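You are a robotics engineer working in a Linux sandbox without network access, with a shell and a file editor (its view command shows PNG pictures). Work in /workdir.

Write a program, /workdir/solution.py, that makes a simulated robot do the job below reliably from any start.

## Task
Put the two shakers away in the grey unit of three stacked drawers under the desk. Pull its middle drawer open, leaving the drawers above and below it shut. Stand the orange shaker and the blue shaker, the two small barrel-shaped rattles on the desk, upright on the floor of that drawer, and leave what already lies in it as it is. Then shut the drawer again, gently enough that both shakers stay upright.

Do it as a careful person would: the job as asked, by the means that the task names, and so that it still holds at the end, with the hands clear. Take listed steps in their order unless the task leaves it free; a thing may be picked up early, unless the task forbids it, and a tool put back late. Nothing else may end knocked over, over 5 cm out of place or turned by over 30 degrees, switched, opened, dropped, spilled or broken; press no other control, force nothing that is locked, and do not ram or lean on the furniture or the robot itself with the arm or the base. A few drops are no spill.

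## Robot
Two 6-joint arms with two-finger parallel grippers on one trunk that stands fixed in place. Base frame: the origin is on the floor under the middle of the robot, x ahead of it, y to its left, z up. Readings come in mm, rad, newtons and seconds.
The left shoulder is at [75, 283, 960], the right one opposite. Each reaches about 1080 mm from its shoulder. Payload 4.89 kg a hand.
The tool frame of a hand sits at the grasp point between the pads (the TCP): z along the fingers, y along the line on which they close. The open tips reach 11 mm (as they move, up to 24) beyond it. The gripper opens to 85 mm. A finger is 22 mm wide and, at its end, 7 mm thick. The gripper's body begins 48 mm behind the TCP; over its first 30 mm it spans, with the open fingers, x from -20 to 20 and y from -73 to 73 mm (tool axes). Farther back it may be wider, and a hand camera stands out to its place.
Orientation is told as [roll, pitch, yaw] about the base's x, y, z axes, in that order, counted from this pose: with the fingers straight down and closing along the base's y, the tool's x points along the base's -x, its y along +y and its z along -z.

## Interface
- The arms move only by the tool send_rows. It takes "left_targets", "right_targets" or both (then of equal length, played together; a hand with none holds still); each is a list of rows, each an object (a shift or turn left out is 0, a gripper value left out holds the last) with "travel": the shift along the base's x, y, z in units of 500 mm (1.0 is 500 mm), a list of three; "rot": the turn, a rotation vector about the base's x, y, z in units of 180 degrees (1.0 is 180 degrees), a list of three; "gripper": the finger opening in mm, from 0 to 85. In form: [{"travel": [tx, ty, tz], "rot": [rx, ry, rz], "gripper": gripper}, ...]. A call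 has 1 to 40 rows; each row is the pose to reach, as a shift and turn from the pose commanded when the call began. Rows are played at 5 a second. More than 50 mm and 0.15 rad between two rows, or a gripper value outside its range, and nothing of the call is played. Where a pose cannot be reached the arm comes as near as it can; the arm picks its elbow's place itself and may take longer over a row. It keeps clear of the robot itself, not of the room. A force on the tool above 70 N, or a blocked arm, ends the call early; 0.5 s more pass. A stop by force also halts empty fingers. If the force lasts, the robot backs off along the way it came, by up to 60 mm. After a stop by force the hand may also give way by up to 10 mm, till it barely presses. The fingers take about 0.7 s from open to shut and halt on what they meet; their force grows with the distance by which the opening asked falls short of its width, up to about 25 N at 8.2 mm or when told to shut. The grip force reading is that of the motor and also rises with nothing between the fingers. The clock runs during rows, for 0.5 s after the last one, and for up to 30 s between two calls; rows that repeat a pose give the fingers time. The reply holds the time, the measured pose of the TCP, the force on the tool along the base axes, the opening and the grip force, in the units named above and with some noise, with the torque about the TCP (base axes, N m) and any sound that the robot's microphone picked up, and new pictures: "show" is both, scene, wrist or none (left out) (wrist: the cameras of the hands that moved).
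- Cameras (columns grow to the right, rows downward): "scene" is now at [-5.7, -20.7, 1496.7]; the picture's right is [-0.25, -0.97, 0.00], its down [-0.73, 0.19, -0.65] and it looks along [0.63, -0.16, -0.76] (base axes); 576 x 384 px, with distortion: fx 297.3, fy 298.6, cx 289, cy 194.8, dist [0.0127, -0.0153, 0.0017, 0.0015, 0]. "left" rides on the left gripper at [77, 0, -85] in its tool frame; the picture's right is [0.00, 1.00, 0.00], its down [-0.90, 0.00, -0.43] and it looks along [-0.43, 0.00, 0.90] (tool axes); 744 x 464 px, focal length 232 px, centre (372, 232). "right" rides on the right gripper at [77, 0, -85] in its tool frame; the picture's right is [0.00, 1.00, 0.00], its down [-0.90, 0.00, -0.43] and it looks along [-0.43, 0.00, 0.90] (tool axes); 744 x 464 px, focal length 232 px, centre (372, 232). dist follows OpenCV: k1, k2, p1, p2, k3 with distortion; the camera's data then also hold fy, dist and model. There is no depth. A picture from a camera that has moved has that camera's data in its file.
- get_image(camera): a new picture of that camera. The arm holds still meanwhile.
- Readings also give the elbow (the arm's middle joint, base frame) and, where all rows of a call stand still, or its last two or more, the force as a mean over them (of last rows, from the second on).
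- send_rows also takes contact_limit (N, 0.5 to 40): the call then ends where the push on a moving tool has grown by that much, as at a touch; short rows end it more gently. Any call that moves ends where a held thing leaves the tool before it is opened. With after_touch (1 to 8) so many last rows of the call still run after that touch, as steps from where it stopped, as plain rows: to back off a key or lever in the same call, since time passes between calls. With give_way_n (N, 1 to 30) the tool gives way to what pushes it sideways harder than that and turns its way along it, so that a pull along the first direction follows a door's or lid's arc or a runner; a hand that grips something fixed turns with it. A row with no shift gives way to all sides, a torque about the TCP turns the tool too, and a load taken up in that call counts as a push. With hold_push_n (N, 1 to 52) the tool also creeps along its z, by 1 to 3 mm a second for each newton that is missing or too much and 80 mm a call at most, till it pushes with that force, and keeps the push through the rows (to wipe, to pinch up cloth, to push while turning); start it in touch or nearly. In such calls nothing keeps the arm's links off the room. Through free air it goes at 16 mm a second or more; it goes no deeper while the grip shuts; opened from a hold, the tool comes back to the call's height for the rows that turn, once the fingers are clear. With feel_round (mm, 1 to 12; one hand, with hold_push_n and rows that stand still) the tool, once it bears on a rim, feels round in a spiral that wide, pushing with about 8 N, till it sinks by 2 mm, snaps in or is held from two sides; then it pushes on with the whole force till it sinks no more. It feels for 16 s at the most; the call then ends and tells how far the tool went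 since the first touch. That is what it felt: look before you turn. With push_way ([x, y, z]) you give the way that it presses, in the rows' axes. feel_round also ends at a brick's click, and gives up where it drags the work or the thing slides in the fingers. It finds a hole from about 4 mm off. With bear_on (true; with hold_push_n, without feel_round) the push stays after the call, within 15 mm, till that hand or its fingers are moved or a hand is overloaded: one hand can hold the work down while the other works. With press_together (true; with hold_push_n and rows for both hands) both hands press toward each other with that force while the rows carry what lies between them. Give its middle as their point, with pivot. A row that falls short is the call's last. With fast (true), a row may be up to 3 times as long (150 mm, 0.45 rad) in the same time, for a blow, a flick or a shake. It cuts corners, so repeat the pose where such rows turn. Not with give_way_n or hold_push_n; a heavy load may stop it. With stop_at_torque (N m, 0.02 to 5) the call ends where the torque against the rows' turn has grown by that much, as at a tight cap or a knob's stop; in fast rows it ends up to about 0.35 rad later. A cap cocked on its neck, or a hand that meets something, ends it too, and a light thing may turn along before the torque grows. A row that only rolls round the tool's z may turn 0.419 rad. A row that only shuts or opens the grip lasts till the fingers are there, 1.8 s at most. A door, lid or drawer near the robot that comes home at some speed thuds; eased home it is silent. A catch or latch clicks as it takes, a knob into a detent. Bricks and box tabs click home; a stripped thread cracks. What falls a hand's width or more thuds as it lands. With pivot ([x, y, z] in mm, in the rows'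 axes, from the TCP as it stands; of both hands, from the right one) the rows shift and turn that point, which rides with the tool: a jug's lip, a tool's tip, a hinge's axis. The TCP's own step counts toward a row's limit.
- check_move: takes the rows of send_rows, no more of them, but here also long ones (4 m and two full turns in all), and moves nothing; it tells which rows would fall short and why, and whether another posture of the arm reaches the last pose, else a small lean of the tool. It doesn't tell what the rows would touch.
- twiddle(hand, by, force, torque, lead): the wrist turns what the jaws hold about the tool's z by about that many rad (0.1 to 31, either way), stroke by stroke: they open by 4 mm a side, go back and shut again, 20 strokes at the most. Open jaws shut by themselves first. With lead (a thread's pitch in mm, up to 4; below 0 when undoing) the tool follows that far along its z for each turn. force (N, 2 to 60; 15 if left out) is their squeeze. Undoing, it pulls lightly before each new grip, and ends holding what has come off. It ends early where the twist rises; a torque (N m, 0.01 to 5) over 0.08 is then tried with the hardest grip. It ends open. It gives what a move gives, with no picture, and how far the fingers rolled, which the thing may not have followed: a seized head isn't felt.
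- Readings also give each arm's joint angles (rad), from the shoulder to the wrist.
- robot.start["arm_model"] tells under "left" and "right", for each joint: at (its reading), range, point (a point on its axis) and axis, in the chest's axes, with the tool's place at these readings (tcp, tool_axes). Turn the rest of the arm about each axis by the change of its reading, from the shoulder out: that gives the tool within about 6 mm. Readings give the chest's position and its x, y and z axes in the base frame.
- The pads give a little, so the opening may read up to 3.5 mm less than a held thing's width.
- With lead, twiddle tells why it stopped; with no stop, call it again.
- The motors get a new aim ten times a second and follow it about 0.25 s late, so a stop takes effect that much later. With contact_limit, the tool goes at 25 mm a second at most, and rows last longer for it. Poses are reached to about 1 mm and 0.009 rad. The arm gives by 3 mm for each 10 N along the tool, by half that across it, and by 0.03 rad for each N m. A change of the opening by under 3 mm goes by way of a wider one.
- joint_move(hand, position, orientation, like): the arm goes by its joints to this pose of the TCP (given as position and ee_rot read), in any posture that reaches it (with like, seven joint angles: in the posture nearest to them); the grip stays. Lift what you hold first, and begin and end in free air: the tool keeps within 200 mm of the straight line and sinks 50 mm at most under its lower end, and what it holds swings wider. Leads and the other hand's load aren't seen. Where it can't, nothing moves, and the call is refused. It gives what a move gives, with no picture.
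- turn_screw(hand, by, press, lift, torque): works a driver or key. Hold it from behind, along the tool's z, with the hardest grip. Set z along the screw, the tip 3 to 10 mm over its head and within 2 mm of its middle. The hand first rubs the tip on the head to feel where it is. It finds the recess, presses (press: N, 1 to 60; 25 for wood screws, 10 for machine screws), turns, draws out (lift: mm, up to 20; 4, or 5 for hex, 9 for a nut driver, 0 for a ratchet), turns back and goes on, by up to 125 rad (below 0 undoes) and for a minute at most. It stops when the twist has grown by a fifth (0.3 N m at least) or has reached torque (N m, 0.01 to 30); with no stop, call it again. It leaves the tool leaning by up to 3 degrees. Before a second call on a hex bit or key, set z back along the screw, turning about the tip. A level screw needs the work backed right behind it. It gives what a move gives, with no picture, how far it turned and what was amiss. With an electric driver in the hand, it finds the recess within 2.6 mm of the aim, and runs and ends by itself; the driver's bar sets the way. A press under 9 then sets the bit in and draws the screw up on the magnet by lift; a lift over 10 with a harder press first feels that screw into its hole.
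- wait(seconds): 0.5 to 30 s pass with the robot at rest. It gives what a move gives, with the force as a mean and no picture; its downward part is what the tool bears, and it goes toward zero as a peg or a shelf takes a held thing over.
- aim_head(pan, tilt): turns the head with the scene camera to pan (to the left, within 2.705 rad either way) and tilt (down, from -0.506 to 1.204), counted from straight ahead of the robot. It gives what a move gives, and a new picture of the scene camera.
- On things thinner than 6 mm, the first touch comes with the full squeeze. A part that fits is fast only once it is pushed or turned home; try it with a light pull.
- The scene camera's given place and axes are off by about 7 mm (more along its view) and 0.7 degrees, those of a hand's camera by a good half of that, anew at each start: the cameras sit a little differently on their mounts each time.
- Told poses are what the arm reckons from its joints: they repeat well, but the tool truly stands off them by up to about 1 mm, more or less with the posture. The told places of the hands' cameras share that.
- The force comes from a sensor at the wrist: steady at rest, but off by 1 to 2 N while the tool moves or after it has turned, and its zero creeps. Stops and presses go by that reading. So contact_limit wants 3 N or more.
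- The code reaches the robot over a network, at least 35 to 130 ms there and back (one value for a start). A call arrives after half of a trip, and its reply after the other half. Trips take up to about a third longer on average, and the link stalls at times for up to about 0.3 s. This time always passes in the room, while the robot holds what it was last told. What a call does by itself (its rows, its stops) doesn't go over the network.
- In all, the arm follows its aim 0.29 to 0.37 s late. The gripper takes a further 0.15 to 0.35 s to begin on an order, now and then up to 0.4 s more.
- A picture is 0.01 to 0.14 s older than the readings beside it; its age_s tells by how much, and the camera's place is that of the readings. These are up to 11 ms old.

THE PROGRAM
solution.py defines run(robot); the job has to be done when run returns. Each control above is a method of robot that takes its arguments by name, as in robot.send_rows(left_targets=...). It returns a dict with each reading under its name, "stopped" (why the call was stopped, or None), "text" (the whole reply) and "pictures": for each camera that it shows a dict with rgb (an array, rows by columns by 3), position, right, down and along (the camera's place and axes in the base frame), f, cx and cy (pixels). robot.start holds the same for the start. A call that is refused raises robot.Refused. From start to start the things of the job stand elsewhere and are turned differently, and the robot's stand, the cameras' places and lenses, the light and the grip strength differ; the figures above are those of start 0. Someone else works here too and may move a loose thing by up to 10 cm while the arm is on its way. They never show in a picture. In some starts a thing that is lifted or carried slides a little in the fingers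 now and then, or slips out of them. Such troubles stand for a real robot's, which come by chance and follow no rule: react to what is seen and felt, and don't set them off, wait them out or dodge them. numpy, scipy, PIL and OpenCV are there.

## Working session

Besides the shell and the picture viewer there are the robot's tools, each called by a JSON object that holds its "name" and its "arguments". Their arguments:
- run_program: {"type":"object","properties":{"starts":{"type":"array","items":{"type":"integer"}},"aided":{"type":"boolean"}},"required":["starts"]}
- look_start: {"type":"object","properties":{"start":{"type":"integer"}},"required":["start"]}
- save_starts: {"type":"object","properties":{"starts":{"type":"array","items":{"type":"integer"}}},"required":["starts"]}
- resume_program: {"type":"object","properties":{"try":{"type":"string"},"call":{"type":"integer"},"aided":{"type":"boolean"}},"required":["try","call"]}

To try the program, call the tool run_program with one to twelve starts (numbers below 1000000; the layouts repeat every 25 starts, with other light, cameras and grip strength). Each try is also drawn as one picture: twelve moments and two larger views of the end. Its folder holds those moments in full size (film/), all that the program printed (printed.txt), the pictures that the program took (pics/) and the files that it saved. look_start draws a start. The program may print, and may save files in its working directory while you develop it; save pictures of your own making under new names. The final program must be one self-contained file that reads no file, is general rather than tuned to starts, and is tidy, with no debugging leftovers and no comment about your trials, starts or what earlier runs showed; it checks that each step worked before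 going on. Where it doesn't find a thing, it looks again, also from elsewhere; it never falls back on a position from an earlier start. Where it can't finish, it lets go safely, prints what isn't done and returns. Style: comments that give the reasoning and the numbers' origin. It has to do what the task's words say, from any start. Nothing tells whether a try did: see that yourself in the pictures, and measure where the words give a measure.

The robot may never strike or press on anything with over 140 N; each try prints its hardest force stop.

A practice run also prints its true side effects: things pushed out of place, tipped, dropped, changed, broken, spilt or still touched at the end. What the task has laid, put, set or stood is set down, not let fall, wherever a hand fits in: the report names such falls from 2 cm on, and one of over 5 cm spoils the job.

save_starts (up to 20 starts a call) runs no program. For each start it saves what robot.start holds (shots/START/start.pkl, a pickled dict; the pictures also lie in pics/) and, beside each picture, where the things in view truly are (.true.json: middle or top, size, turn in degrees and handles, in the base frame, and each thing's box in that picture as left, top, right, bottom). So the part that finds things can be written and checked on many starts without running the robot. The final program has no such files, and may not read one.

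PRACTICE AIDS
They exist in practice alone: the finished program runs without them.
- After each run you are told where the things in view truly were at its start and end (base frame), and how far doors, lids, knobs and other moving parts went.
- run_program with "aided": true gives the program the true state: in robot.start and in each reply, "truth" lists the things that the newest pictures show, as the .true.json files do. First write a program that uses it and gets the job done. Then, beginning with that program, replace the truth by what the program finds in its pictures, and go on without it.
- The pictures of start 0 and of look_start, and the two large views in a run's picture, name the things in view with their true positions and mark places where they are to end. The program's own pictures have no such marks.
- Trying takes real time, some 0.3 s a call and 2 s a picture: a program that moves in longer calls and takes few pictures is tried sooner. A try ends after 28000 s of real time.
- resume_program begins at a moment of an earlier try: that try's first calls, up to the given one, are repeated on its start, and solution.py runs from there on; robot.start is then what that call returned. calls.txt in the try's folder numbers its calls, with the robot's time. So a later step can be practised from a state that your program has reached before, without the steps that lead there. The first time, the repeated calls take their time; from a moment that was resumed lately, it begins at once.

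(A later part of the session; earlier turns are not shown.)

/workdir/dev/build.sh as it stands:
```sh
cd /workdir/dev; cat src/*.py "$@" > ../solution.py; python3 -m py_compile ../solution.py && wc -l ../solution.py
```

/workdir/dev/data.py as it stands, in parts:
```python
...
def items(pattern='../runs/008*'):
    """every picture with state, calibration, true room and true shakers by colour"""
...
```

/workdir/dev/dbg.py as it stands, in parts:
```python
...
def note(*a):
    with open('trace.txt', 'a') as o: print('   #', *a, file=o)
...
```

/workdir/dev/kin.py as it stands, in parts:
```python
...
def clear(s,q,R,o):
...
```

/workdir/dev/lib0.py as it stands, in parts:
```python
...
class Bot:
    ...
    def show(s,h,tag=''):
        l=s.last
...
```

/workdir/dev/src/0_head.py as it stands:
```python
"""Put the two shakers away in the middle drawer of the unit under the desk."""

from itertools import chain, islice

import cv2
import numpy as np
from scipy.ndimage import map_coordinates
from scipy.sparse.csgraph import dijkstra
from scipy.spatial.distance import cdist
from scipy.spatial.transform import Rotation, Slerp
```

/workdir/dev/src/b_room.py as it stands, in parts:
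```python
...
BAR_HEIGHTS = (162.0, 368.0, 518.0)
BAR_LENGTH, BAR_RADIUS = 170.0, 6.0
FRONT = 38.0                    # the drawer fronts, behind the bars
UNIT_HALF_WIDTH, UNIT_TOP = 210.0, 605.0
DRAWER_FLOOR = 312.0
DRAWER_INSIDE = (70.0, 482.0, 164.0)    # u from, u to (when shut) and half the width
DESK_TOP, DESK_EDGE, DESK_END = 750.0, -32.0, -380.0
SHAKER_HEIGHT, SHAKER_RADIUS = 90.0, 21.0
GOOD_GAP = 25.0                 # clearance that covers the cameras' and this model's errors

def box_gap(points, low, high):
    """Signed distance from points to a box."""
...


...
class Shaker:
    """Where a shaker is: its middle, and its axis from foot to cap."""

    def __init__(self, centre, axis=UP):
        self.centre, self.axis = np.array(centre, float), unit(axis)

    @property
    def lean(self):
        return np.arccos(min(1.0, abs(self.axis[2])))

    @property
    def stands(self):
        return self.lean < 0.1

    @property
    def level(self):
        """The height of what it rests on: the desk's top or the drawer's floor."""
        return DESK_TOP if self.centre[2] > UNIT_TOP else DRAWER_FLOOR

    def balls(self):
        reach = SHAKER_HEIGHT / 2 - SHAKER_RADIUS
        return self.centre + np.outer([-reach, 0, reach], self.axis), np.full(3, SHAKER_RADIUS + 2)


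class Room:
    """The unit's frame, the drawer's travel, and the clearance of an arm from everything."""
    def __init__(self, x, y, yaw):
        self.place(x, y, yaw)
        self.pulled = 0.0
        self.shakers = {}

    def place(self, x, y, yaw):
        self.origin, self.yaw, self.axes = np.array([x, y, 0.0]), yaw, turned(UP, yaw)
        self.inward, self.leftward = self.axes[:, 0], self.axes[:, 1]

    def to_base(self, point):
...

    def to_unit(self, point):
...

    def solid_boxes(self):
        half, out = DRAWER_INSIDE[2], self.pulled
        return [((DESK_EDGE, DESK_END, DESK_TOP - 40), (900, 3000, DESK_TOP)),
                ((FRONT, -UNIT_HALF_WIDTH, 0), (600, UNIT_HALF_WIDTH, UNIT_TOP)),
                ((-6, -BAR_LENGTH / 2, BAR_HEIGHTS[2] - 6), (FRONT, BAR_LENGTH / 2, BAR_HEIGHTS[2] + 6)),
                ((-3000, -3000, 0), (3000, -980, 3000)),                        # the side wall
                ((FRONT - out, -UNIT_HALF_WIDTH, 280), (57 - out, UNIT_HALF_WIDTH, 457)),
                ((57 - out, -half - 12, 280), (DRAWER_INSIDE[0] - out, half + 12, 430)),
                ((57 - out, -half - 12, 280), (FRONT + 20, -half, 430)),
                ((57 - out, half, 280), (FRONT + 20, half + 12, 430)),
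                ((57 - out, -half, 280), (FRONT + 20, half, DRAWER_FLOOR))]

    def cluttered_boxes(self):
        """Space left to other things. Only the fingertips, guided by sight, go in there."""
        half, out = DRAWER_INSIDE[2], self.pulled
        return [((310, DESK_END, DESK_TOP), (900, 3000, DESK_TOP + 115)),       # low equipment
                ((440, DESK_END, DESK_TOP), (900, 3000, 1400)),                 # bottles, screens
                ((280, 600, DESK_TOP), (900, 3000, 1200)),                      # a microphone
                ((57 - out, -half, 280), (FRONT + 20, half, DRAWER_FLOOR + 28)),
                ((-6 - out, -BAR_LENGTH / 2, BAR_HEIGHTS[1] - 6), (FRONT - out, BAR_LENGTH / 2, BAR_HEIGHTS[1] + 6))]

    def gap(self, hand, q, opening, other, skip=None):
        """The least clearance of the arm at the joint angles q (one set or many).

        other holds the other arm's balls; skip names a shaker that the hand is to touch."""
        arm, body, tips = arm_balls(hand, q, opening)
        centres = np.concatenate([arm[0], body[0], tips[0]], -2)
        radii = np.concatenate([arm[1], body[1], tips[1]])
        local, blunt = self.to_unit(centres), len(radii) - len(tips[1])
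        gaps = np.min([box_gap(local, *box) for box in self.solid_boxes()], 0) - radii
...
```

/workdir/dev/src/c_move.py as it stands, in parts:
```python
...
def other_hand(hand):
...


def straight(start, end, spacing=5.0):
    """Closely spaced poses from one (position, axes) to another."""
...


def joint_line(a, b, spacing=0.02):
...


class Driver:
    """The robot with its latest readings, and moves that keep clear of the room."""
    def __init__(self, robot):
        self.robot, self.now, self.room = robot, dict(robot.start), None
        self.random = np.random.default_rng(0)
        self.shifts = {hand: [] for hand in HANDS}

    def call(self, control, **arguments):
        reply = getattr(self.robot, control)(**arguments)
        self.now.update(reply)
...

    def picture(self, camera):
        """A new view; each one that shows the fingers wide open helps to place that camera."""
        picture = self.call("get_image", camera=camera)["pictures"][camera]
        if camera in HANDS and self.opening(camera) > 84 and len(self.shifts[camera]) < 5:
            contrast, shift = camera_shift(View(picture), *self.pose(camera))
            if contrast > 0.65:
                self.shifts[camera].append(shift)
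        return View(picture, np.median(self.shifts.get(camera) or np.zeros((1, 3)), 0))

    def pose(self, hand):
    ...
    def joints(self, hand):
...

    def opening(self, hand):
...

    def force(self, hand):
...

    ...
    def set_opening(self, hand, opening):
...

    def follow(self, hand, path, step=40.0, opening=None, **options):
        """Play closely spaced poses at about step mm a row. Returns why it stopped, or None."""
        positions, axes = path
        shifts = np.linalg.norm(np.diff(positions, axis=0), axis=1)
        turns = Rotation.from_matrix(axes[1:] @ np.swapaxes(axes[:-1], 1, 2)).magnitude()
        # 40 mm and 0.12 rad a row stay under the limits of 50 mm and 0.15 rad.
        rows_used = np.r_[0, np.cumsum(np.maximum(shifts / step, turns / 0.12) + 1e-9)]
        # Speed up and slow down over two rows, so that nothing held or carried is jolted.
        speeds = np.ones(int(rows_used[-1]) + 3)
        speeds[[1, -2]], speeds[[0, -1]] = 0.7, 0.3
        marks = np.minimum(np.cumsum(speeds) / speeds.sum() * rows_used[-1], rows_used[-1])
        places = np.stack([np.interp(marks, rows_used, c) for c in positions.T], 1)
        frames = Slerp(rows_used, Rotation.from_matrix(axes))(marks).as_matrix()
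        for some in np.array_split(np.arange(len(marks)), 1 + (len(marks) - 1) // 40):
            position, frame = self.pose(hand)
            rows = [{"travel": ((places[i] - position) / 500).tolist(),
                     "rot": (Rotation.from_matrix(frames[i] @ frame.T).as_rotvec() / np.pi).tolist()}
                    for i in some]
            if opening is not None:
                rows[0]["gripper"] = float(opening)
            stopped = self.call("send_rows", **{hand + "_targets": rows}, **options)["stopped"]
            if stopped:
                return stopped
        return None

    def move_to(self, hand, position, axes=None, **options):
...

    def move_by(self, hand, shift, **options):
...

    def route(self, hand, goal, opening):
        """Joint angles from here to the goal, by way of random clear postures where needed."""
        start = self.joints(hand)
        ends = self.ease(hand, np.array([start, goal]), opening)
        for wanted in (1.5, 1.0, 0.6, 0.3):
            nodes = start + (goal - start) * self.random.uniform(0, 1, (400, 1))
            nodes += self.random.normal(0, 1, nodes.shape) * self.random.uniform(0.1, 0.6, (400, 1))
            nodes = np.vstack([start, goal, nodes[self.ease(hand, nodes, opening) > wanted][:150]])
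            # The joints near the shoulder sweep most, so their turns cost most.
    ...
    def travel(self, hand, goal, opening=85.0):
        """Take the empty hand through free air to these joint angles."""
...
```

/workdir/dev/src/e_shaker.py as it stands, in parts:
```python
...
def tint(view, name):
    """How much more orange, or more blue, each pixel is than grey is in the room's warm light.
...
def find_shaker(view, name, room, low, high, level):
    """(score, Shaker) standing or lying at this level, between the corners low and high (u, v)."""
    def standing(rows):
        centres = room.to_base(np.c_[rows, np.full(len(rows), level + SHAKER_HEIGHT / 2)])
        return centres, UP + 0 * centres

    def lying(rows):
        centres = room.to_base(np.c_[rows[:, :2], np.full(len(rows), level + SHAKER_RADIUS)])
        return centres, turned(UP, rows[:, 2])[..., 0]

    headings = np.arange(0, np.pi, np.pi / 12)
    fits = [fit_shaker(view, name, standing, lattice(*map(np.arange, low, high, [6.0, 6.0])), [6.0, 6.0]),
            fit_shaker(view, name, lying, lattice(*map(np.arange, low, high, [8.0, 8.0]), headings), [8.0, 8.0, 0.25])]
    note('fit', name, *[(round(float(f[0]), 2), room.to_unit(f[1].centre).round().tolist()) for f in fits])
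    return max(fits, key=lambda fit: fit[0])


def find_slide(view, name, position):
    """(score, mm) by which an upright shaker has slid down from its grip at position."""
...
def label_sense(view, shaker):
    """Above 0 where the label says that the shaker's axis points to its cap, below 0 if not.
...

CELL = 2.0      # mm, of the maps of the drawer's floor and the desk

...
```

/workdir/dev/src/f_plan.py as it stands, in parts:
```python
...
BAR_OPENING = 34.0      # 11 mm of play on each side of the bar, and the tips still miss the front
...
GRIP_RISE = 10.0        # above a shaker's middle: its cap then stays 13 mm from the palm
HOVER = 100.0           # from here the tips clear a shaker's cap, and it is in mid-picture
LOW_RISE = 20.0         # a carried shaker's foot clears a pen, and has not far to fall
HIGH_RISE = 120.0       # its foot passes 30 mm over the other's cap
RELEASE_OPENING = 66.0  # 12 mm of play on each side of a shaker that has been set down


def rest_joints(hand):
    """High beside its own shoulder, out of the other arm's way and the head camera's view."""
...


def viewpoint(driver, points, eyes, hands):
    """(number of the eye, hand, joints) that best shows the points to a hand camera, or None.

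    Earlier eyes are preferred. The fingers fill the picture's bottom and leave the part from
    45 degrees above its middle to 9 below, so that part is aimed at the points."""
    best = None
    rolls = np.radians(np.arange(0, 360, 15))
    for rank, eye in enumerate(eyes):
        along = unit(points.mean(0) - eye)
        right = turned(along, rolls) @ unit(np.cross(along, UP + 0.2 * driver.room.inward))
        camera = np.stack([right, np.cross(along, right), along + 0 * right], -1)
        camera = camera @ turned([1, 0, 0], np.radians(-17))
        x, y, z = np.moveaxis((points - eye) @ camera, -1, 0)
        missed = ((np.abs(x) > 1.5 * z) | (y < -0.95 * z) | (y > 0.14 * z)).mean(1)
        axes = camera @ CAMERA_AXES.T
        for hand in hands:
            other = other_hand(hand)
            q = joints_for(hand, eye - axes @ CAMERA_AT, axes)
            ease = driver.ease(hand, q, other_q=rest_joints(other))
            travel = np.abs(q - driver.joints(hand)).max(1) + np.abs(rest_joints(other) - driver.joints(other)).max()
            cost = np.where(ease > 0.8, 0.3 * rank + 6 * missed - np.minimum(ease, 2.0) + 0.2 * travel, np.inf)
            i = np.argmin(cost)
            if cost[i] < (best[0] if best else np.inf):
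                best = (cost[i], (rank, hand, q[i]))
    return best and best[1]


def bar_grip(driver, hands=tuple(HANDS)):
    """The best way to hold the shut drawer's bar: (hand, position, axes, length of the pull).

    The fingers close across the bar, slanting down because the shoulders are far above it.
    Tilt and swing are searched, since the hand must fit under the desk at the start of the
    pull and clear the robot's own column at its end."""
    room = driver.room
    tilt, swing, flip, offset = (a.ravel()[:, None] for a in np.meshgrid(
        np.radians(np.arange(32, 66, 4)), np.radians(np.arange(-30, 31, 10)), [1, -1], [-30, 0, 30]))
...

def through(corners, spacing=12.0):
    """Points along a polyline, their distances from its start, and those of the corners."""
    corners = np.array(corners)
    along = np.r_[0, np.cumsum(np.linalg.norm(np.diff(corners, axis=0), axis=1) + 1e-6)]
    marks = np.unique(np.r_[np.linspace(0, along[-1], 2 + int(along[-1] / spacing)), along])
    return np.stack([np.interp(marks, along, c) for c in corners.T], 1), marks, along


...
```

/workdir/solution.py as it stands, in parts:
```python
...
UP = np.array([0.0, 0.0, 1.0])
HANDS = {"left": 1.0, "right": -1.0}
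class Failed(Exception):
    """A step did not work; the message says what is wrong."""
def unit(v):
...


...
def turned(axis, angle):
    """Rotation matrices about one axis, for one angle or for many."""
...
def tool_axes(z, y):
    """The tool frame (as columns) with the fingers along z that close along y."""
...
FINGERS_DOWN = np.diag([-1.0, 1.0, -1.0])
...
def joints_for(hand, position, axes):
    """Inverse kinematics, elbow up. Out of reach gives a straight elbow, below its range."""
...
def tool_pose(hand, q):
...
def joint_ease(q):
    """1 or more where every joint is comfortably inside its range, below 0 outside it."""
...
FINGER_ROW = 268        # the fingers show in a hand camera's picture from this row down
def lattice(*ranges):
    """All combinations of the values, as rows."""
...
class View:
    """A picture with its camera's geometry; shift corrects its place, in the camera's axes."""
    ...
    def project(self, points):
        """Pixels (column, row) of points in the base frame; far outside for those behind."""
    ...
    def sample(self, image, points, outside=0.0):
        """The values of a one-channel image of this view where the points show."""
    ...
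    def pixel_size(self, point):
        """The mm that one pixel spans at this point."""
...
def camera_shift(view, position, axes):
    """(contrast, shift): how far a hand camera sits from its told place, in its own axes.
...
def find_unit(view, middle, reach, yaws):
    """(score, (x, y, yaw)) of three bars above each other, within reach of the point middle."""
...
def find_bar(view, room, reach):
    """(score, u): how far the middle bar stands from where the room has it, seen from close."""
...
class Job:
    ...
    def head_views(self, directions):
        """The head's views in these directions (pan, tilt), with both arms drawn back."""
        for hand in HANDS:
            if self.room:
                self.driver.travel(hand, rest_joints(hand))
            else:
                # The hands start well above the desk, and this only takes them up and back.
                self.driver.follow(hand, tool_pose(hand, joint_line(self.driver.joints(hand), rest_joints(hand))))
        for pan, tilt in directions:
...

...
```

```bash
cd /workdir/dev; cp -r src src_v1; python3 - <<'E'
def sub(p,a,b):
    s=open(p).read(); assert a in s,(p,a); open(p,'w').write(s.replace(a,b))
# ---- room
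p='src/b_room.py'
sub(p,'''    @property
    def lean(self):
        return np.arccos(min(1.0, abs(self.axis[2])))

    @property
    def stands(self):
        return self.lean < 0.1
''','''    @property
    def stands(self):
        """On either end."""
        return abs(self.axis[2]) > 0.9

    @property
    def upright(self):
        return self.axis[2] > 0.9
''')
sub(p,'''GOOD_GAP = 25.0 ''','''CELL = 2.0                      # of the map of the drawer's floor
GOOD_GAP = 25.0 ''')
sub(p,'''        self.shakers = {}

''','''        self.shakers = {}
        front, back, half = DRAWER_INSIDE
        self.free = np.zeros((int((back - front) / CELL), int(2 * half / CELL)), bool)

''')
sub(p,'''    def solid_boxes(self):
        half, out = DRAWER_INSIDE[2], self.pulled
        return [((DESK_EDGE, DESK_END, DESK_TOP - 40), (900, 3000, DESK_TOP)),
                ((FRONT, -UNIT_HALF_WIDTH, 0), (600, UNIT_HALF_WIDTH, UNIT_TOP)),
''','''    def floor_corner(self):
        """Where the map of the drawer's floor begins, as (u, v)."""
        return np.array([DRAWER_INSIDE[0] - self.pulled, -DRAWER_INSIDE[2]])

    def clearance(self, points, level, skip):
        """How far, seen from above, points are from whatever is on the desk or in the drawer."""
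        local = self.to_unit(points)[..., :2]
        if level == DESK_TOP:
            # The strip in which the shakers are kept is free; its edge counts as a thing.
            room = -box_gap(local, (DESK_EDGE + 30, DESK_END + 30), (265, 380))
        else:
            distances = CELL * cv2.distanceTransform(np.pad(self.free, 1).astype(np.uint8), cv2.DIST_L2, 5)
            room = map_coordinates(distances, np.moveaxis((local - self.floor_corner()) / CELL + 1, -1, 0), order=1)
        for name, shaker in self.shakers.items():
            if name != skip and shaker.level == level:
                # With 20 mm more for the fingers, which must not brush it.
                apart = np.linalg.norm((points[..., None, :] - shaker.balls()[0])[..., :2], axis=-1)
                room = np.minimum(room, apart.min(-1) - SHAKER_RADIUS - 20)
        return room

    def solid_boxes(self):
        half, out = DRAWER_INSIDE[2], self.pulled
        back = DRAWER_INSIDE[1] - out
        return [((DESK_EDGE, DESK_END, DESK_TOP - 40), (900, 3000, DESK_TOP)),
                ((FRONT, -UNIT_HALF_WIDTH, 457), (600, UNIT_HALF_WIDTH, UNIT_TOP)),     # the top drawer
                ((FRONT, -UNIT_HALF_WIDTH, 0), (600, UNIT_HALF_WIDTH, DRAWER_FLOOR)),   # the bottom one
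                ((FRONT, -UNIT_HALF_WIDTH, 0), (600, -half, UNIT_TOP)),                 # the unit's sides
                ((FRONT, half, 0), (600, UNIT_HALF_WIDTH, UNIT_TOP)),
                ((min(back, FRONT + 80), -half, 0), (600, half, UNIT_TOP)),
''')
sub(p,'''                ((FRONT - out, -UNIT_HALF_WIDTH, 280), (57 - out, UNIT_HALF_WIDTH, 457)),
''','''                # The middle drawer: its front, the three walls that come out, and its floor.
                ((FRONT - out, -UNIT_HALF_WIDTH, 280), (57 - out, UNIT_HALF_WIDTH, 457)),
''')
sub(p,'''                ((57 - out, -half, 280), (FRONT + 20, half, DRAWER_FLOOR + 28)),
''','''                ((57 - out, -half, 280), (600, half, DRAWER_FLOOR + 22)),       # the drawer's contents
''')
sub(p,'''    def gap(self, hand, q, opening, other, skip=None):''','''    def held_gap(self, centres, skip):
        """The least clearance of a carried shaker, given the centres of its balls."""
        local = self.to_unit(centres)
        gaps = [box_gap(local, *box).min() for box in self.solid_boxes() + self.cluttered_boxes()]
        gaps += [cdist(centres.reshape(-1, 3), shaker.balls()[0]).min() - SHAKER_RADIUS
                 for name, shaker in self.shakers.items() if name != skip]
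        return min(gaps) - SHAKER_RADIUS

    def gap(self, hand, q, opening, other, skip=None):''')
# ---- driver
p='src/c_move.py'
sub(p,'''        self.shifts = {hand: [] for hand in HANDS}
''','''        self.shifts = {hand: [] for hand in HANDS}
        for hand in HANDS:
            self.view_of(hand, robot.start["pictures"][hand])
''')
sub(p,'''    def picture(self, camera):
        """A new view; each one that shows the fingers wide open helps to place that camera."""
        picture = self.call("get_image", camera=camera)["pictures"][camera]
        if camera in HANDS and self.opening(camera) > 84 and len(self.shifts[camera]) < 5:
            contrast, shift = camera_shift(View(picture), *self.pose(camera))
            if contrast > 0.65:
                self.shifts[camera].append(shift)
        return View(picture, np.median(self.shifts.get(camera) or np.zeros((1, 3)), 0))
''','''    def view_of(self, hand, picture):
        """The first pictures that show the fingers wide open also serve to place that camera."""
        if self.opening(hand) > 84 and len(self.shifts[hand]) < 5:
            contrast, shift = camera_shift(View(picture), *self.pose(hand))
            if contrast > 0.65:
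                self.shifts[hand].append(shift)
        return View(picture, np.median(self.shifts[hand] or np.zeros((1, 3)), 0))

    def look(self, hand):
        return self.view_of(hand, self.call("get_image", camera=hand)["pictures"][hand])
''')
sub(p,'''    def route(self, hand, goal, opening):''','''    def withdraw(self, hand, skip):
        """Take the hand up and away from the shaker named skip, by a straight way that is clear."""
        position, axes = self.pose(hand)
        rise = 150 if position[2] < UNIT_TOP else 70

        def worst(shift):
            q = joints_for(hand, *straight((position, axes), (position + shift, axes), 10))
            return min(0.2, self.ease(hand, q[1:], self.opening(hand), skip).min())

        self.move_by(hand, max([rise * UP, 70 * UP, -100 * axes[:, 2]], key=worst), step=25)

    def route(self, hand, goal, opening):''')
sub(p,'''        # 40 mm and 0.12 rad a row stay under the limits of 50 mm and 0.15 rad.
''','''        # Up to 45 mm and 0.12 rad a row stay under the limits of 50 mm and 0.15 rad.
''')
# ---- seeing
p='src/e_shaker.py'
s=open(p).read()
s=s[:s.index('CELL = 2.0 ')]+'''def map_floor(view, room):
    """Enter into the room's map which parts of the drawer's floor this view shows free or taken.

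    The white cable and plug differ from the pale floor only by their thin dark outlines, which
    are darker than both their sides, as the edge of a shadow is not."""
    cells = room.floor_corner() + CELL * lattice(*map(np.arange, room.free.shape))
    points = room.to_base(np.c_[cells, np.full(len(cells), DRAWER_FLOOR)])
    pixels = view.project(points)
    shown = ((pixels > 2) & (pixels < [view.light.shape[1] - 3, FINGER_ROW])).all(1) & (cells[:, 0] < FRONT)
    rays = unit(points - view.position)
    for shaker in room.shakers.values():
        for centre in shaker.balls()[0]:
            shown &= np.linalg.norm(np.cross(rays, centre - view.position), axis=1) > SHAKER_RADIUS + 12
    if not shown.any():
        return
    pale = np.median(view.sample(view.light, points[shown]))
    creases = cv2.morphologyEx(view.light, cv2.MORPH_BLACKHAT, np.ones((5, 5), np.uint8))
    # Grain reaches 0.03 and an outline 0.1 or more; no shadow is three times darker than the floor.
    taken = (creases > 0.055) | (view.light < pale - 1.1) | (tint(view, "orange") > 0.25)
    taken = cv2.dilate(taken.astype(np.float32), np.ones((2, 2), np.uint8))
    room.free.flat[shown] = view.sample(taken, points[shown]) < 0.5
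'''
s=s.replace('''    note('fit', name''','''    # A lying shaker shows its flanks squarely and scores higher, and so do things that mimic it.
    fits[1] = (fits[1][0] - 0.12, fits[1][1])
    note('fit', name''')
open(p,'w').write(s)

p='src/f_plan.py'
s=open(p).read()
s=s[:s.index('def through(')]
s=s.replace('''RELEASE_OPENING = 66.0  # 12 mm of play on each side of a shaker that has been set down
''','''RELEASE_OPENING = 66.0  # 12 mm of play on each side of a shaker that has been set down
NARROW_OPENING = 58.0   # 8 mm of play, for a fallen one that may be near a wall
GATE = 35.0             # the u at which a shaker leaves the desk: it can still be stood there
''')
s+='''class Move:
    """How a hand takes a shaker: its opening on the way in, and its poses from there on."""

    def __init__(self, hand, opening, *legs):
        self.hand, self.opening = hand, opening
        self.positions, self.frames = (np.concatenate(column) for column in zip(*legs))

    def part(self, first, last):
        """The poses between two indices, in either direction."""
        indices = np.linspace(first, last, abs(last - first) + 1).round().astype(int)
        return self.positions[indices], self.frames[indices]

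    def is_smooth(self):
        q = joints_for(self.hand, self.positions, self.frames)
        return np.abs(np.diff(q, axis=0)).max() < 0.6 and joint_ease(q).min() > 0.2

    def ease(self, driver, name):
        q = joints_for(self.hand, self.positions[::2], self.frames[::2])
        return driver.ease(self.hand, q, 2 * SHAKER_RADIUS, name, rest_joints(other_hand(self.hand)))


def resting_places(room, level, name, headings=None):
    """(cost, middles, axes) of free places for a shaker: standing, or lying at these headings."""
    if level == DESK_TOP:
        middle = room.to_unit(room.shakers[name].centre)[1]
        places = lattice(np.arange(30.0, 240, 30), middle + np.arange(-150, 151, 30))
    else:
        # A hand that comes from above must get past the desk's edge.
        low = room.floor_corner()
        places = lattice(np.arange(low[0], DESK_EDGE - 55, 14), np.arange(low[1], -low[1], 14))
    axes = UP[None] if headings is None else turned(UP, headings)[..., 0]
    height = level + (SHAKER_HEIGHT / 2 if headings is None else SHAKER_RADIUS)
    middles = np.repeat(room.to_base(np.c_[places, np.full(len(places), height)]), len(axes), 0)
    axes = np.tile(axes, (len(places), 1))
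    # A lying one also needs room for its ends, and for a finger on each side.
    reaches = [0 * axes, 26 * axes, -26 * axes, 20 * np.cross(UP, axes), 20 * np.cross(axes, UP)]
    play = room.clearance(middles + np.array(reaches), level, name).min(0) - SHAKER_RADIUS
    order = np.argsort(-play)[:np.count_nonzero(play > (10 if headings is None else 4))]
    return -np.minimum(play[order], 40) / 25, middles[order], axes[order]


# ---------------------------------------------------------------- from the desk to the drawer

def carry_path(room, start, end, turn, lane, rise, early):
    """Poses from start (position, axes) up by rise, across and down to the position end.

    The hand turns about the vertical only, so what it holds stays upright; if early, it has
    done so before it leaves the desk. A shaker that slips must land where it can be taken
    again: it goes low over the desk, and leaves that straight above the drawer."""
    a, b = room.to_unit(start[0]), room.to_unit(end)
    height, gate = a[2] + rise, min(a[0], GATE)
    door = np.clip(a[1], *np.clip([b[1] - 40, b[1] + 40], -90, 90))
    detour = [] if lane is None else [[lane, a[1], height], [lane, door, height]]
    corners = np.array([a, [a[0], a[1], height], *detour, [gate, door, height],
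                        [max(b[0], -130), door, height], b + 190 * UP, b])
    along = np.r_[0, np.cumsum(np.linalg.norm(np.diff(corners, axis=0), axis=1) + 1e-3)]
    # The turn is a fourth coordinate, with 100 mm for a radian.
    corners = np.c_[corners, np.interp(along, along[[1, -4 if early else -2]], [0, 100 * turn])]
    points = np.vstack([np.linspace(p, q, 2 + int(np.linalg.norm(q - p) / 12)) for p, q in zip(corners, corners[1:])])
    return room.to_base(points[:, :3]), turned(UP, points[:, 3] / 100) @ start[1]


def set_downs(driver, hand, name, axes, spots):
    """(cost, position, turn) for standing a shaker, held with these axes, on one of the spots."""
    costs, middles = spots
    turns = np.radians(np.arange(-180, 180, 15))
    ease = np.full((len(middles), len(turns)), 1.3)
    for rise in (0, 100, 200):
        i, j = np.nonzero(ease > 0.4)
        q = joints_for(hand, middles[i] + (GRIP_RISE + rise) * UP, turned(UP, turns[j]) @ axes)
        ease[i, j] = np.minimum(ease[i, j], driver.ease(hand, q, RELEASE_OPENING, name, rest_joints(other_hand(hand))))
    return [(costs[i] - ease[i, j], middles[i] + GRIP_RISE * UP, turns[j]) for i, j in zip(*np.nonzero(ease > 0.4))]


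def best_carry(driver, hand, name, start, choices):
    """(cost, Move) of the best of the set-downs to which the whole way is clear, or None."""
    room = driver.room
    ranked = sorted(((cost + 0.15 * abs(whole), position, whole) for cost, position, turn in choices
                     for whole in (turn, turn - np.copysign(2 * np.pi, turn))), key=lambda choice: choice[0])
    # Low and direct, or low round the other shaker along a lane (a value of u), or else over it.
    routes = [(0.0, None, LOW_RISE), (0.1, 130, LOW_RISE), (0.1, 50, LOW_RISE), (0.15, 210, LOW_RISE),
              (0.3, 10, LOW_RISE), (1.5, None, HIGH_RISE)]
    ways = sorted(((extra + late, lane, rise, not late) for extra, lane, rise in routes for late in (0.0, 0.4)),
                  key=lambda way: way[0])
    others = np.array([c for n, s in room.shakers.items() if n != name for c in s.balls()[0]]).reshape(-1, 1, 3)
    best, effort = None, 0
    for cost, position, turn in ranked:
        if effort > 500 or (best and cost > best[0]):
            break
        for extra, *way in ways:
            if best and cost + extra > best[0]:
                break
            move, effort = Move(hand, 85.0, carry_path(room, start, position, turn, *way)), effort + 1
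            apart = np.abs(move.positions - GRIP_RISE * UP - others)
            brushes = (np.hypot(apart[..., 0], apart[..., 1]) < 2 * SHAKER_RADIUS + 15) & (apart[..., 2] < 80)
            if brushes.any() or not move.is_smooth():
                continue
            ease, effort = move.ease(driver, name).min(), effort + 15
            total = cost + extra + max(0.0, 1.0 - ease)
            if ease > 0.35 and (best is None or total < best[0]):
                best = (total, move)
    return best


def standing_grips(driver, name):
    """(cost, hand, axes, slant) for taking a shaker that stands on the desk, best first.

    The fingers always close level, so that the pads keep it upright. The hand comes from
    straight above where it can, and slants only as far as the reach demands."""
    position = driver.room.shakers[name].centre + GRIP_RISE * UP
    slant, yaw = np.radians(lattice([0, 12, 24, 32, 40, 48, 56, 66, -12, -24, -32, -40], np.arange(0, 360, 15))).T
    axes = turned(UP, yaw) @ turned([0, 1, 0], slant) @ FINGERS_DOWN
    stops = position - np.multiply.outer([0, HOVER / 2, HOVER], axes[..., 2])
    choices = []
    for hand in HANDS:
        q = joints_for(hand, stops, axes)
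        ease = driver.ease(hand, q, 85.0, name, rest_joints(other_hand(hand))).min(0)
        ease[np.ptp(q[..., 5], axis=0) > 1] = -1
        cost = 1.5 * np.abs(slant) - np.minimum(ease, 1.3) + 0.1 * np.abs(q[2, :, 5])
        # Fingers that close along the desk's edge keep off the things behind the shaker.
        cost += 0.3 * np.abs(axes[..., 1] @ driver.room.inward)
        choices += [(cost[i], hand, axes[i], slant[i]) for i in np.flatnonzero(ease > 0.4)]
    return sorted(choices, key=lambda choice: choice[0])


def plan_transfer(driver, name):
    """The best Move that takes an upright shaker from the desk into the drawer, or None."""
    spots = [column[:80] for column in resting_places(driver.room, DRAWER_FLOOR, name)[:2]]
    position = driver.room.shakers[name].centre + GRIP_RISE * UP
    best, known, tried = None, {}, Counter()
    for cost, hand, axes, slant in standing_grips(driver, name):
        if not len(spots[0]) or (best and cost + spots[0][0] - 1.3 > best[0]):
            break
        tried[hand, slant] += 1
        if tried[hand, slant] > 3:
            continue
        # Grips of one slant differ by a turn about the vertical, so they share their set-downs.
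        if (hand, slant) not in known:
            known[hand, slant] = axes, set_downs(driver, hand, name, axes, spots)
        first, choices = known[hand, slant]
        ahead = Rotation.from_matrix(axes @ first.T).as_rotvec()[2]
        choices = [(c, p, (turn - ahead + np.pi) % (2 * np.pi) - np.pi) for c, p, turn in choices]
        carry = best_carry(driver, hand, name, (position, axes), choices)
        if carry and (best is None or cost + carry[0] < best[0]):
            best = (cost + carry[0], carry[1])
            note('transfer', name, hand, np.degrees(slant).round(), round(cost, 2), round(carry[0], 2), driver.room.to_unit(carry[1].positions[-1]))
    return best and best[1]


# ---------------------------------------------------------------- righting a fallen shaker

def shaker_grips():
    """Rows of (lean, flip, slide, rise) that tell how a hand may hold a shaker across its barrel.

    The hand is on one side of the barrel and leans from there towards the cap; flip puts the
    camera before or behind. The TCP is slide mm towards the cap and rise mm towards that side."""
    grips = lattice(np.radians([-54, -46, -38, -30, -15, 0, 15, 30, 38, 46, 54, 70, 90]), [1, -1],
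                    [-22, -11, 0, 11, 22], [0, 7, 15])
    lean, _, slide, rise = grips.T
    # The palm is 48 mm behind the TCP, and the fingertips, on a shaker, 22 mm beyond it.
    rim = SHAKER_HEIGHT / 2 * np.abs(np.sin(lean)) - slide * np.sin(lean) + (SHAKER_RADIUS - rise) * np.cos(lean)
    return grips[(rim < 41) & (rise <= 16 * np.cos(lean)) & ((rise > 0) == (lean < 1.0))]


def hold_poses(middles, axes, sides, grips):
    """The TCP's poses for shakers (rows) that are held from these sides with these grips (columns)."""
    lean, flip, slide, rise = grips.T[..., None]
    middles, axes, sides = middles[:, None], axes[:, None], sides[:, None]
    return (middles + slide * axes + rise * sides,
            tool_axes(-np.cos(lean) * sides - np.sin(lean) * axes, flip * np.cross(sides, axes)))


def hold_costs(driver, hand, name, poses, least, rises):
    """What it costs to reach these poses and leave them again; infinite with less ease than least."""
    room, (positions, frames) = driver.room, poses
    level = room.shakers[name].level
    # The fingertips' corners, open and shut on a shaker: the fingers grow longer as they shut.
    corners = np.vstack([lattice([-11, 11], [-half, half], [reach]) for half, reach in ((36, 20), (28, 22.5))])
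    tips = positions[..., None, :] + corners @ np.swapaxes(frames, -1, -2)
    ease = np.where(tips[..., 2].min(-1) > level + 2.5, 1.0, -1.0)
    for back, rise in [(0, 0), (HOVER, 0), (HOVER / 2, 0)] + [(0, rise) for rise in rises]:
        live = ease > least
        q = joints_for(hand, positions[live] - back * frames[live][..., 2] + rise * UP, frames[live])
        ease[live] = np.minimum(ease[live], driver.ease(hand, q, NARROW_OPENING, name, rest_joints(other_hand(hand))))
    # Low fingertips may come down on what lies about, which is 8 to 24 mm high.
    crowded = (room.clearance(tips, level, name) < 3) * np.clip((level + 24 - tips[..., 2]) / 20, 0, 1)
    return np.where(ease > least, 1.0 - ease + crowded.max(-1), np.inf)


def turning_move(driver, hand, name, start, end):
    """A Move between two poses by way of the least height at which the shaker can turn, or None."""
    shaker = driver.room.shakers[name]
    held = (shaker.balls()[0] - start[0]) @ start[1]
    for height in shaker.level + np.array([80, 110, 150, 210]):
        for way in (UP, -start[1][:, 2]):
            a = (start[0] + way * (height - start[0][2]) / way[2], start[1])
            b = (np.r_[end[0][:2], height], end[1])
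            # The tool turns as it would if the joints did so evenly, which keeps them in range.
            frames = tool_pose(hand, joint_line(joints_for(hand, *a), joints_for(hand, *b), 0.04))[1]
            across = np.linspace(a[0], b[0], len(frames)), frames
            move = Move(hand, NARROW_OPENING, straight(start, a, 10), across, straight(b, end, 10))
            if (driver.room.held_gap(across[0][:, None] + held @ np.swapaxes(frames, 1, 2), name) > 2
                    and move.is_smooth() and move.ease(driver, name).min() > 0.1):
                return move
    return None


def plan_righting(driver, name):
    """The first Move of the cheapest chain that stands a shaker upright on a free place, or None.

    Only a hand that leans far over the cap can stand a lying shaker between the drawer's walls.
    Where there is no room for that, the shaker is first laid somewhere better."""
    room, random = driver.room, driver.random
    shaker, grips = room.shakers[name], shaker_grips()
    around = turned(UP, np.radians(np.arange(0, 360, 20)))[..., 0]
    sides = around if shaker.stands else turned(shaker.axis, np.radians([0, 12, -12, 24, -24])) @ UP
    starts = hold_poses(shaker.centre + 0 * sides, shaker.axis + 0 * sides, sides, grips)
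    # Chance breaks ties, so that a grip which has failed is not simply tried again.
    taking = {hand: hold_costs(driver, hand, name, starts, 0.12, ()) + random.uniform(0, 0.2, len(grips))
              + 0.03 * grips[:, 3] + 0.01 * np.abs(grips[:, 2]) for hand in HANDS}
    spots = [column[:80:6] for column in resting_places(room, shaker.level, name)]
    beds = resting_places(room, shaker.level, name, np.radians(np.arange(0, 360, 15)))
    beds = [column[np.sort(random.permutation(min(len(column), 900))[:140])] for column in beds]
    costs, middles, axes = (np.concatenate([np.repeat(a, len(around), 0), b]) for a, b in zip(spots, beds))
    if not len(spots[0]) or np.isinf(list(taking.values())).all():
        return None
    lying = axes[:, 2] < 0.5
    ends = hold_poses(middles, axes, np.vstack([np.tile(around, (len(spots[0]), 1)), UP + 0 * beds[1]]), grips)
    putting = {hand: hold_costs(driver, hand, name, ends, 0.3, (75, 150)) for hand in HANDS}
    # What is still to pay from each place: for a lying one a further move, counted as 2.
    onward = np.where(lying, np.inf, 0.3 * costs)
    for _ in range(2):
        via = [(cost + (cost + onward[:, None]).min(0)).min(1) for cost in putting.values()]
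        onward = np.where(lying, 2 + 0.5 * (costs + 1.6) + np.min(via, 0), onward)
    choices = []
    for hand in HANDS:
        total = taking[hand].min(0) + putting[hand] + onward[:, None]
        # The two best places for each grip, so that one bad grip does not use up the tries.
        choices += [(total[i, j], hand, np.argmin(taking[hand][:, j]), i, j)
                    for j in range(len(grips)) for i in np.argsort(total[:, j])[:2] if total[i, j] < np.inf]
    for cost, hand, side, place, grip in sorted(choices)[:40]:
        move = turning_move(driver, hand, name, [a[side, grip] for a in starts], [a[place, grip] for a in ends])
        if move:
            note('right', name, hand, 'cost', round(cost, 2), 'side', side, 'grip', grips[grip] * [57.3, 1, 1, 1], 'to', room.to_unit(middles[place]), axes[place] @ room.axes, 'top', move.positions[:, 2].max())
            return move
    note('no righting', len(choices), len(spots[0]), len(beds[0]))
    return None


def plan_nudge(driver, name):
    """A Move that rolls a lying shaker towards open floor under the shut fingertips, or None.

    The fingers lie along the barrel, so the hand turns its thin side to the wall."""
    room, shaker = driver.room, driver.room.shakers[name]
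    middle = room.to_base([100 if shaker.level == DESK_TOP else (room.floor_corner()[0] - 30) / 2, 0, 0])
    way = np.cross(UP, shaker.axis)
    way *= np.sign(way @ (middle - shaker.centre))
    rows = lattice(np.radians([0, 6, 12, 20]), np.radians([0, 12, -12]), [1, -1], [0, 15, -15, 28, -28])
    lean, askew, flip, slide = rows.T[..., None]
    normal = np.cos(lean) * UP + np.sin(lean) * way
    axes = tool_axes(-normal - np.tan(askew) * shaker.axis, flip * shaker.axis)
    # Shut fingertips end 24 mm beyond the TCP and are 22 mm wide. They begin 4 mm behind the
    # barrel's top, and a stroke of 28 mm rolls it by half that, so it stays under them.
    positions = shaker.centre + slide * shaker.axis + SHAKER_RADIUS * normal - 24 * axes[..., 2] - 4 * way
    best = (np.inf, None)
    for hand in HANDS:
        q = joints_for(hand, positions - np.multiply.outer([0, HOVER / 2, HOVER], axes[..., 2]), axes)
        ease = driver.ease(hand, q, 0.0, name, rest_joints(other_hand(hand))).min(0)
        cost = np.where(ease > 0.2, np.abs(rows) @ [1.0, 1.5, 0, 0.01] - np.minimum(ease, 0.7), np.inf)
        i = np.argmin(cost)
        if cost[i] < best[0]:
            best = (cost[i], Move(hand, 0.0, straight((positions[i], axes[i]), (positions[i] + 28 * way, axes[i]))))
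            note('nudge', hand, rows[i] * [57.3, 57.3, 1, 1], round(ease[i], 2))
    return best[1]
'''
open(p,'w').write(s)
sub('src/0_head.py','from itertools','from collections import Counter\nfrom itertools')
E
cat > src/g_job.py <<'E'


# ---------------------------------------------------------------- the job

SHAKERS = ("orange", "blue")
# Shares of a shaker's outline that must show. The things in the drawer reach 0.2, and a
# shaker seen end-on in its shade 0.33; on the desk, a mug seen from afar reaches 0.4.
SEEN, SEEN_AFAR = 0.28, 0.45
BAR_SEEN = 0.35         # anything but the bars scores below 0.25


class Job:
    """The steps of the task, each with its checks."""

    def __init__(self, robot):
        self.driver, self.room = Driver(robot), None
        self.bar = None         # (hand, position when shut, axes) of the grip on the bar
        self.placed = set()     # the shakers that were last set down, and have not fallen since
        self.unsure = set()     # those of which it is not known which end is the cap
        self.regrips = 4        # how often a shaker that has slid may still be taken afresh

    # ------------------------------------------------------------ looking

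    def make_way(self, hand):
        """Only one arm works at a time."""
        self.driver.travel(other_hand(hand), rest_joints(other_hand(hand)))

    def hand_views(self, points, eyes):
        """Views of the points from one of the eyes after another (both in the unit's frame)."""
        points, eyes = self.room.to_base(points), list(self.room.to_base(eyes))
        while choice := viewpoint(self.driver, points, eyes):
            rank, hand, q = choice
            note('eye', self.room.to_unit(eyes[rank]), hand)
            del eyes[rank]
            self.make_way(hand)
            self.driver.travel(hand, q)
            yield self.driver.look(hand)

    def head_views(self, directions):
        """The head's views in these directions (pan, tilt), with both arms drawn back."""
        for hand in HANDS:
            if self.room:
                self.driver.travel(hand, rest_joints(hand))
            else:
                # The hands start well above the desk, and this only takes them up and back.
                self.driver.follow(hand, tool_pose(hand, joint_line(self.driver.joints(hand), rest_joints(hand))))
        for pan, tilt in directions:
            yield View(self.driver.call("aim_head", pan=float(pan), tilt=float(tilt))["pictures"]["scene"])

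    def locate_unit(self):
        """Find the three bars with the head, good to some 40 mm, then with a hand, to some 5."""
        for view in chain([View(self.driver.now["pictures"]["scene"])],
                          self.head_views([(0, 0.9), (0.5, 0.9), (-0.5, 0.9), (0, 1.15), (0, 0.65)])):
            score, pose = find_unit(view, np.array([700.0, 0.0]), 600, np.radians(np.arange(-88, 89, 4)))
            note('unit', score, pose)
            if score > BAR_SEEN:
                break
        else:
            raise Failed("the head camera does not show the drawer unit")
        room = self.room = self.driver.room = Room(*pose)
        eyes = [(-330, 0, 600), (-330, 100, 640), (-330, -100, 640), (-280, 0, 540), (-280, 150, 560)]
        for view in self.hand_views(lattice([0], [-130, 130], BAR_HEIGHTS), eyes):
            score, pose = find_unit(view, room.origin, 90, room.yaw + np.radians(np.arange(-10, 11, 2)))
            note('unit', score, pose)
            if score > BAR_SEEN + 0.1:
                room.place(*pose)
                return
        raise Failed("the hand cameras do not show the unit's bars")

    def look_for(self, view, name, level, reach=None):
        """Note the shaker's pose if the view shows it at this level, within reach of its last place."""
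        known = self.room.shakers.get(name)
        if level == DESK_TOP:
            low, high = np.array([DESK_EDGE - 10, DESK_END - 10]), np.array([375.0, 520.0])
        else:
            low = self.room.floor_corner() + 12
            high = np.array([DRAWER_INSIDE[1] - self.room.pulled - 12, -low[1]])
        if reach:
            place = self.room.to_unit(known.centre)[:2]
            low, high = np.maximum(np.minimum(place, high) - reach, low), np.minimum(np.maximum(place, low) + reach, high)
        score, shaker = find_shaker(view, name, self.room, low, high, level)
        if score < (SEEN_AFAR if level == DESK_TOP and not reach else SEEN):
            return False
        # Both ends look alike, so the cap is taken to be where it was; at the start, on top.
        agreement = shaker.axis @ (known.axis if known else UP)
        shaker.axis *= -1 if agreement < 0 else 1
        if abs(agreement) < 0.7:
            self.unsure.add(name)
            self.placed.discard(name)
        if name in self.unsure and view.pixel_size(shaker.centre) < 1.0:
            sense = label_sense(view, shaker)
            note('label', sense)
            if abs(sense) >= 5:
                shaker.axis *= np.sign(sense)
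                self.unsure.remove(name)
        self.room.shakers[name] = shaker
        return True

    def in_drawer(self, name):
        return name in self.room.shakers and self.room.shakers[name].level == DRAWER_FLOOR

    def stowed(self, name):
        return name in self.placed - self.unsure and self.in_drawer(name) and self.room.shakers[name].upright

    def survey_drawer(self):
        """See where the drawer's floor is free, and the shakers that are or may be in it."""
        room = self.room
        wanted = {name for name in SHAKERS if self.in_drawer(name) or (name in self.unsure and name not in room.shakers)}
        u, v = room.floor_corner() + [140, 0]
        eyes = [(u, 0, 660), (u - 50, 0, 660), (u, 70, 660), (u, -70, 660), (u, 0, 760), (u + 60, 0, 700)]
        for view in islice(self.hand_views(lattice(np.linspace(u - 130, -30, 4), [v, 0, -v], [DRAWER_FLOOR]), eyes), 4):
            wanted = {name for name in wanted if not self.look_for(view, name, DRAWER_FLOOR)}
            map_floor(view, room)
            roomy = len(resting_places(room, DRAWER_FLOOR, None)[0]) > 10
            note('spots', len(resting_places(room, DRAWER_FLOOR, None)[0]), wanted)
            if not wanted and (roomy or all(map(self.stowed, SHAKERS))):
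                return
        for name in wanted:
            self.forget(name)

    def survey_desk(self, name):
        """Look over the desk till this shaker is seen, and note the other, which may be in the way."""
        def part(left, right):
            v = (left + right) / 2
            eyes = [(-40, v, 1130), (-120, v, 1130), (-40, v + 120, 1130), (-120, v + 150, 1130)]
            return islice(self.hand_views(lattice([0, 150, 300], np.linspace(right, left, 4), [DESK_TOP + 45]), eyes), 1)

        wanted = {other for other in SHAKERS if not self.in_drawer(other)}
        x, y, z = self.room.to_base([100, 0, DESK_TOP]) - self.driver.robot.start["pictures"]["scene"]["position"]
        for view in chain(part(350, -350), part(0, -400), part(500, 0),
                          self.head_views([(np.arctan2(y, x), np.arctan2(-z, np.hypot(x, y)))])):
            wanted = {other for other in wanted if not self.look_for(view, other, DESK_TOP)}
            if not wanted:
                return
        if name in wanted:
            self.forget(name)

    def forget(self, name):
        """The shaker has fallen or gone: nothing is known of it till it is seen again."""
        self.room.shakers.pop(name, None)
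        self.placed.discard(name)
        self.unsure.add(name)

    def read_label(self, name):
        """Look at a fallen shaker from close and from several sides, till its label tells the cap."""
        shaker = self.room.shakers[name]
        centre, axis = self.room.to_unit(shaker.centre), shaker.axis @ self.room.axes
        if shaker.stands:
            rays = turned(UP, np.radians([0, 120, 240, 60, 180, 300])) @ [115, 0, 150]
        else:
            rays = turned(axis, np.radians([0, 45, -45])) @ (195 * UP)
        for view in self.hand_views(centre[None], centre + rays):
            if not self.look_for(view, name, shaker.level, 60) or name not in self.unsure:
                break
        # The label may face the floor. It is sought once more when the shaker stands.
        if shaker.stands:
            self.unsure.discard(name)

    # ------------------------------------------------------------ the drawer

    def bar_pose(self):
        hand, shut, axes = self.bar
        return hand, shut - self.room.pulled * self.room.inward, axes

    def standoff(self):
        """How far before the bar the hand waits. With the drawer out, the column leaves less room."""
        return np.interp(self.room.pulled, [0, 300], [80, 45])

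    def face_bar(self):
        hand, position, axes = self.bar_pose()
        self.make_way(hand)
        self.driver.travel(hand, joints_for(hand, position - self.standoff() * axes[:, 2], axes), BAR_OPENING)

    def bar_offset(self):
        """How far the bar stands inward of its expected place, as the hand before it sees it."""
        hand, u = self.bar[0], -self.room.pulled
        eyes = [(u - 120, 0, 600), (u - 60, 80, 620), (u - 60, -80, 620)]
        for view in chain([self.driver.look(hand)], self.hand_views(lattice([u], [-90, 90], BAR_HEIGHTS[1:2]), eyes)):
            score, offset = find_bar(view, self.room, 25)
            note('bar', score, offset)
            if score > BAR_SEEN + 0.1:
                return offset
        raise Failed("the middle drawer's bar is not where it should be")

    def take_bar(self):
        """Close the fingers on the bar, and return the hand."""
        driver, room = self.driver, self.room
        for _ in range(3):
            self.face_bar()
            offset = self.bar_offset()
            if room.pulled == 0:
                # While the drawer is shut, what is in doubt is the unit's own place.
                room.place(*room.to_base([offset, 0, 0])[:2], room.yaw)
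                self.bar = (self.bar[0], self.bar[1] + offset * room.inward, self.bar[2])
            elif abs(offset) > 4:
                room.pulled -= offset
            self.face_bar()
            hand, position, axes = self.bar_pose()
            if not driver.move_to(hand, position, axes, step=15, contact_limit=8):
                driver.set_opening(hand, 0)
                if self.holds(hand, 2 * BAR_RADIUS):
                    return hand
            self.leave_bar()
        raise Failed("the fingers do not get hold of the bar")

    def leave_bar(self):
        hand = self.bar[0]
        self.driver.set_opening(hand, BAR_OPENING)
        self.driver.move_by(hand, -self.standoff() * self.bar[2][:, 2], step=20)

    def holds(self, hand, width):
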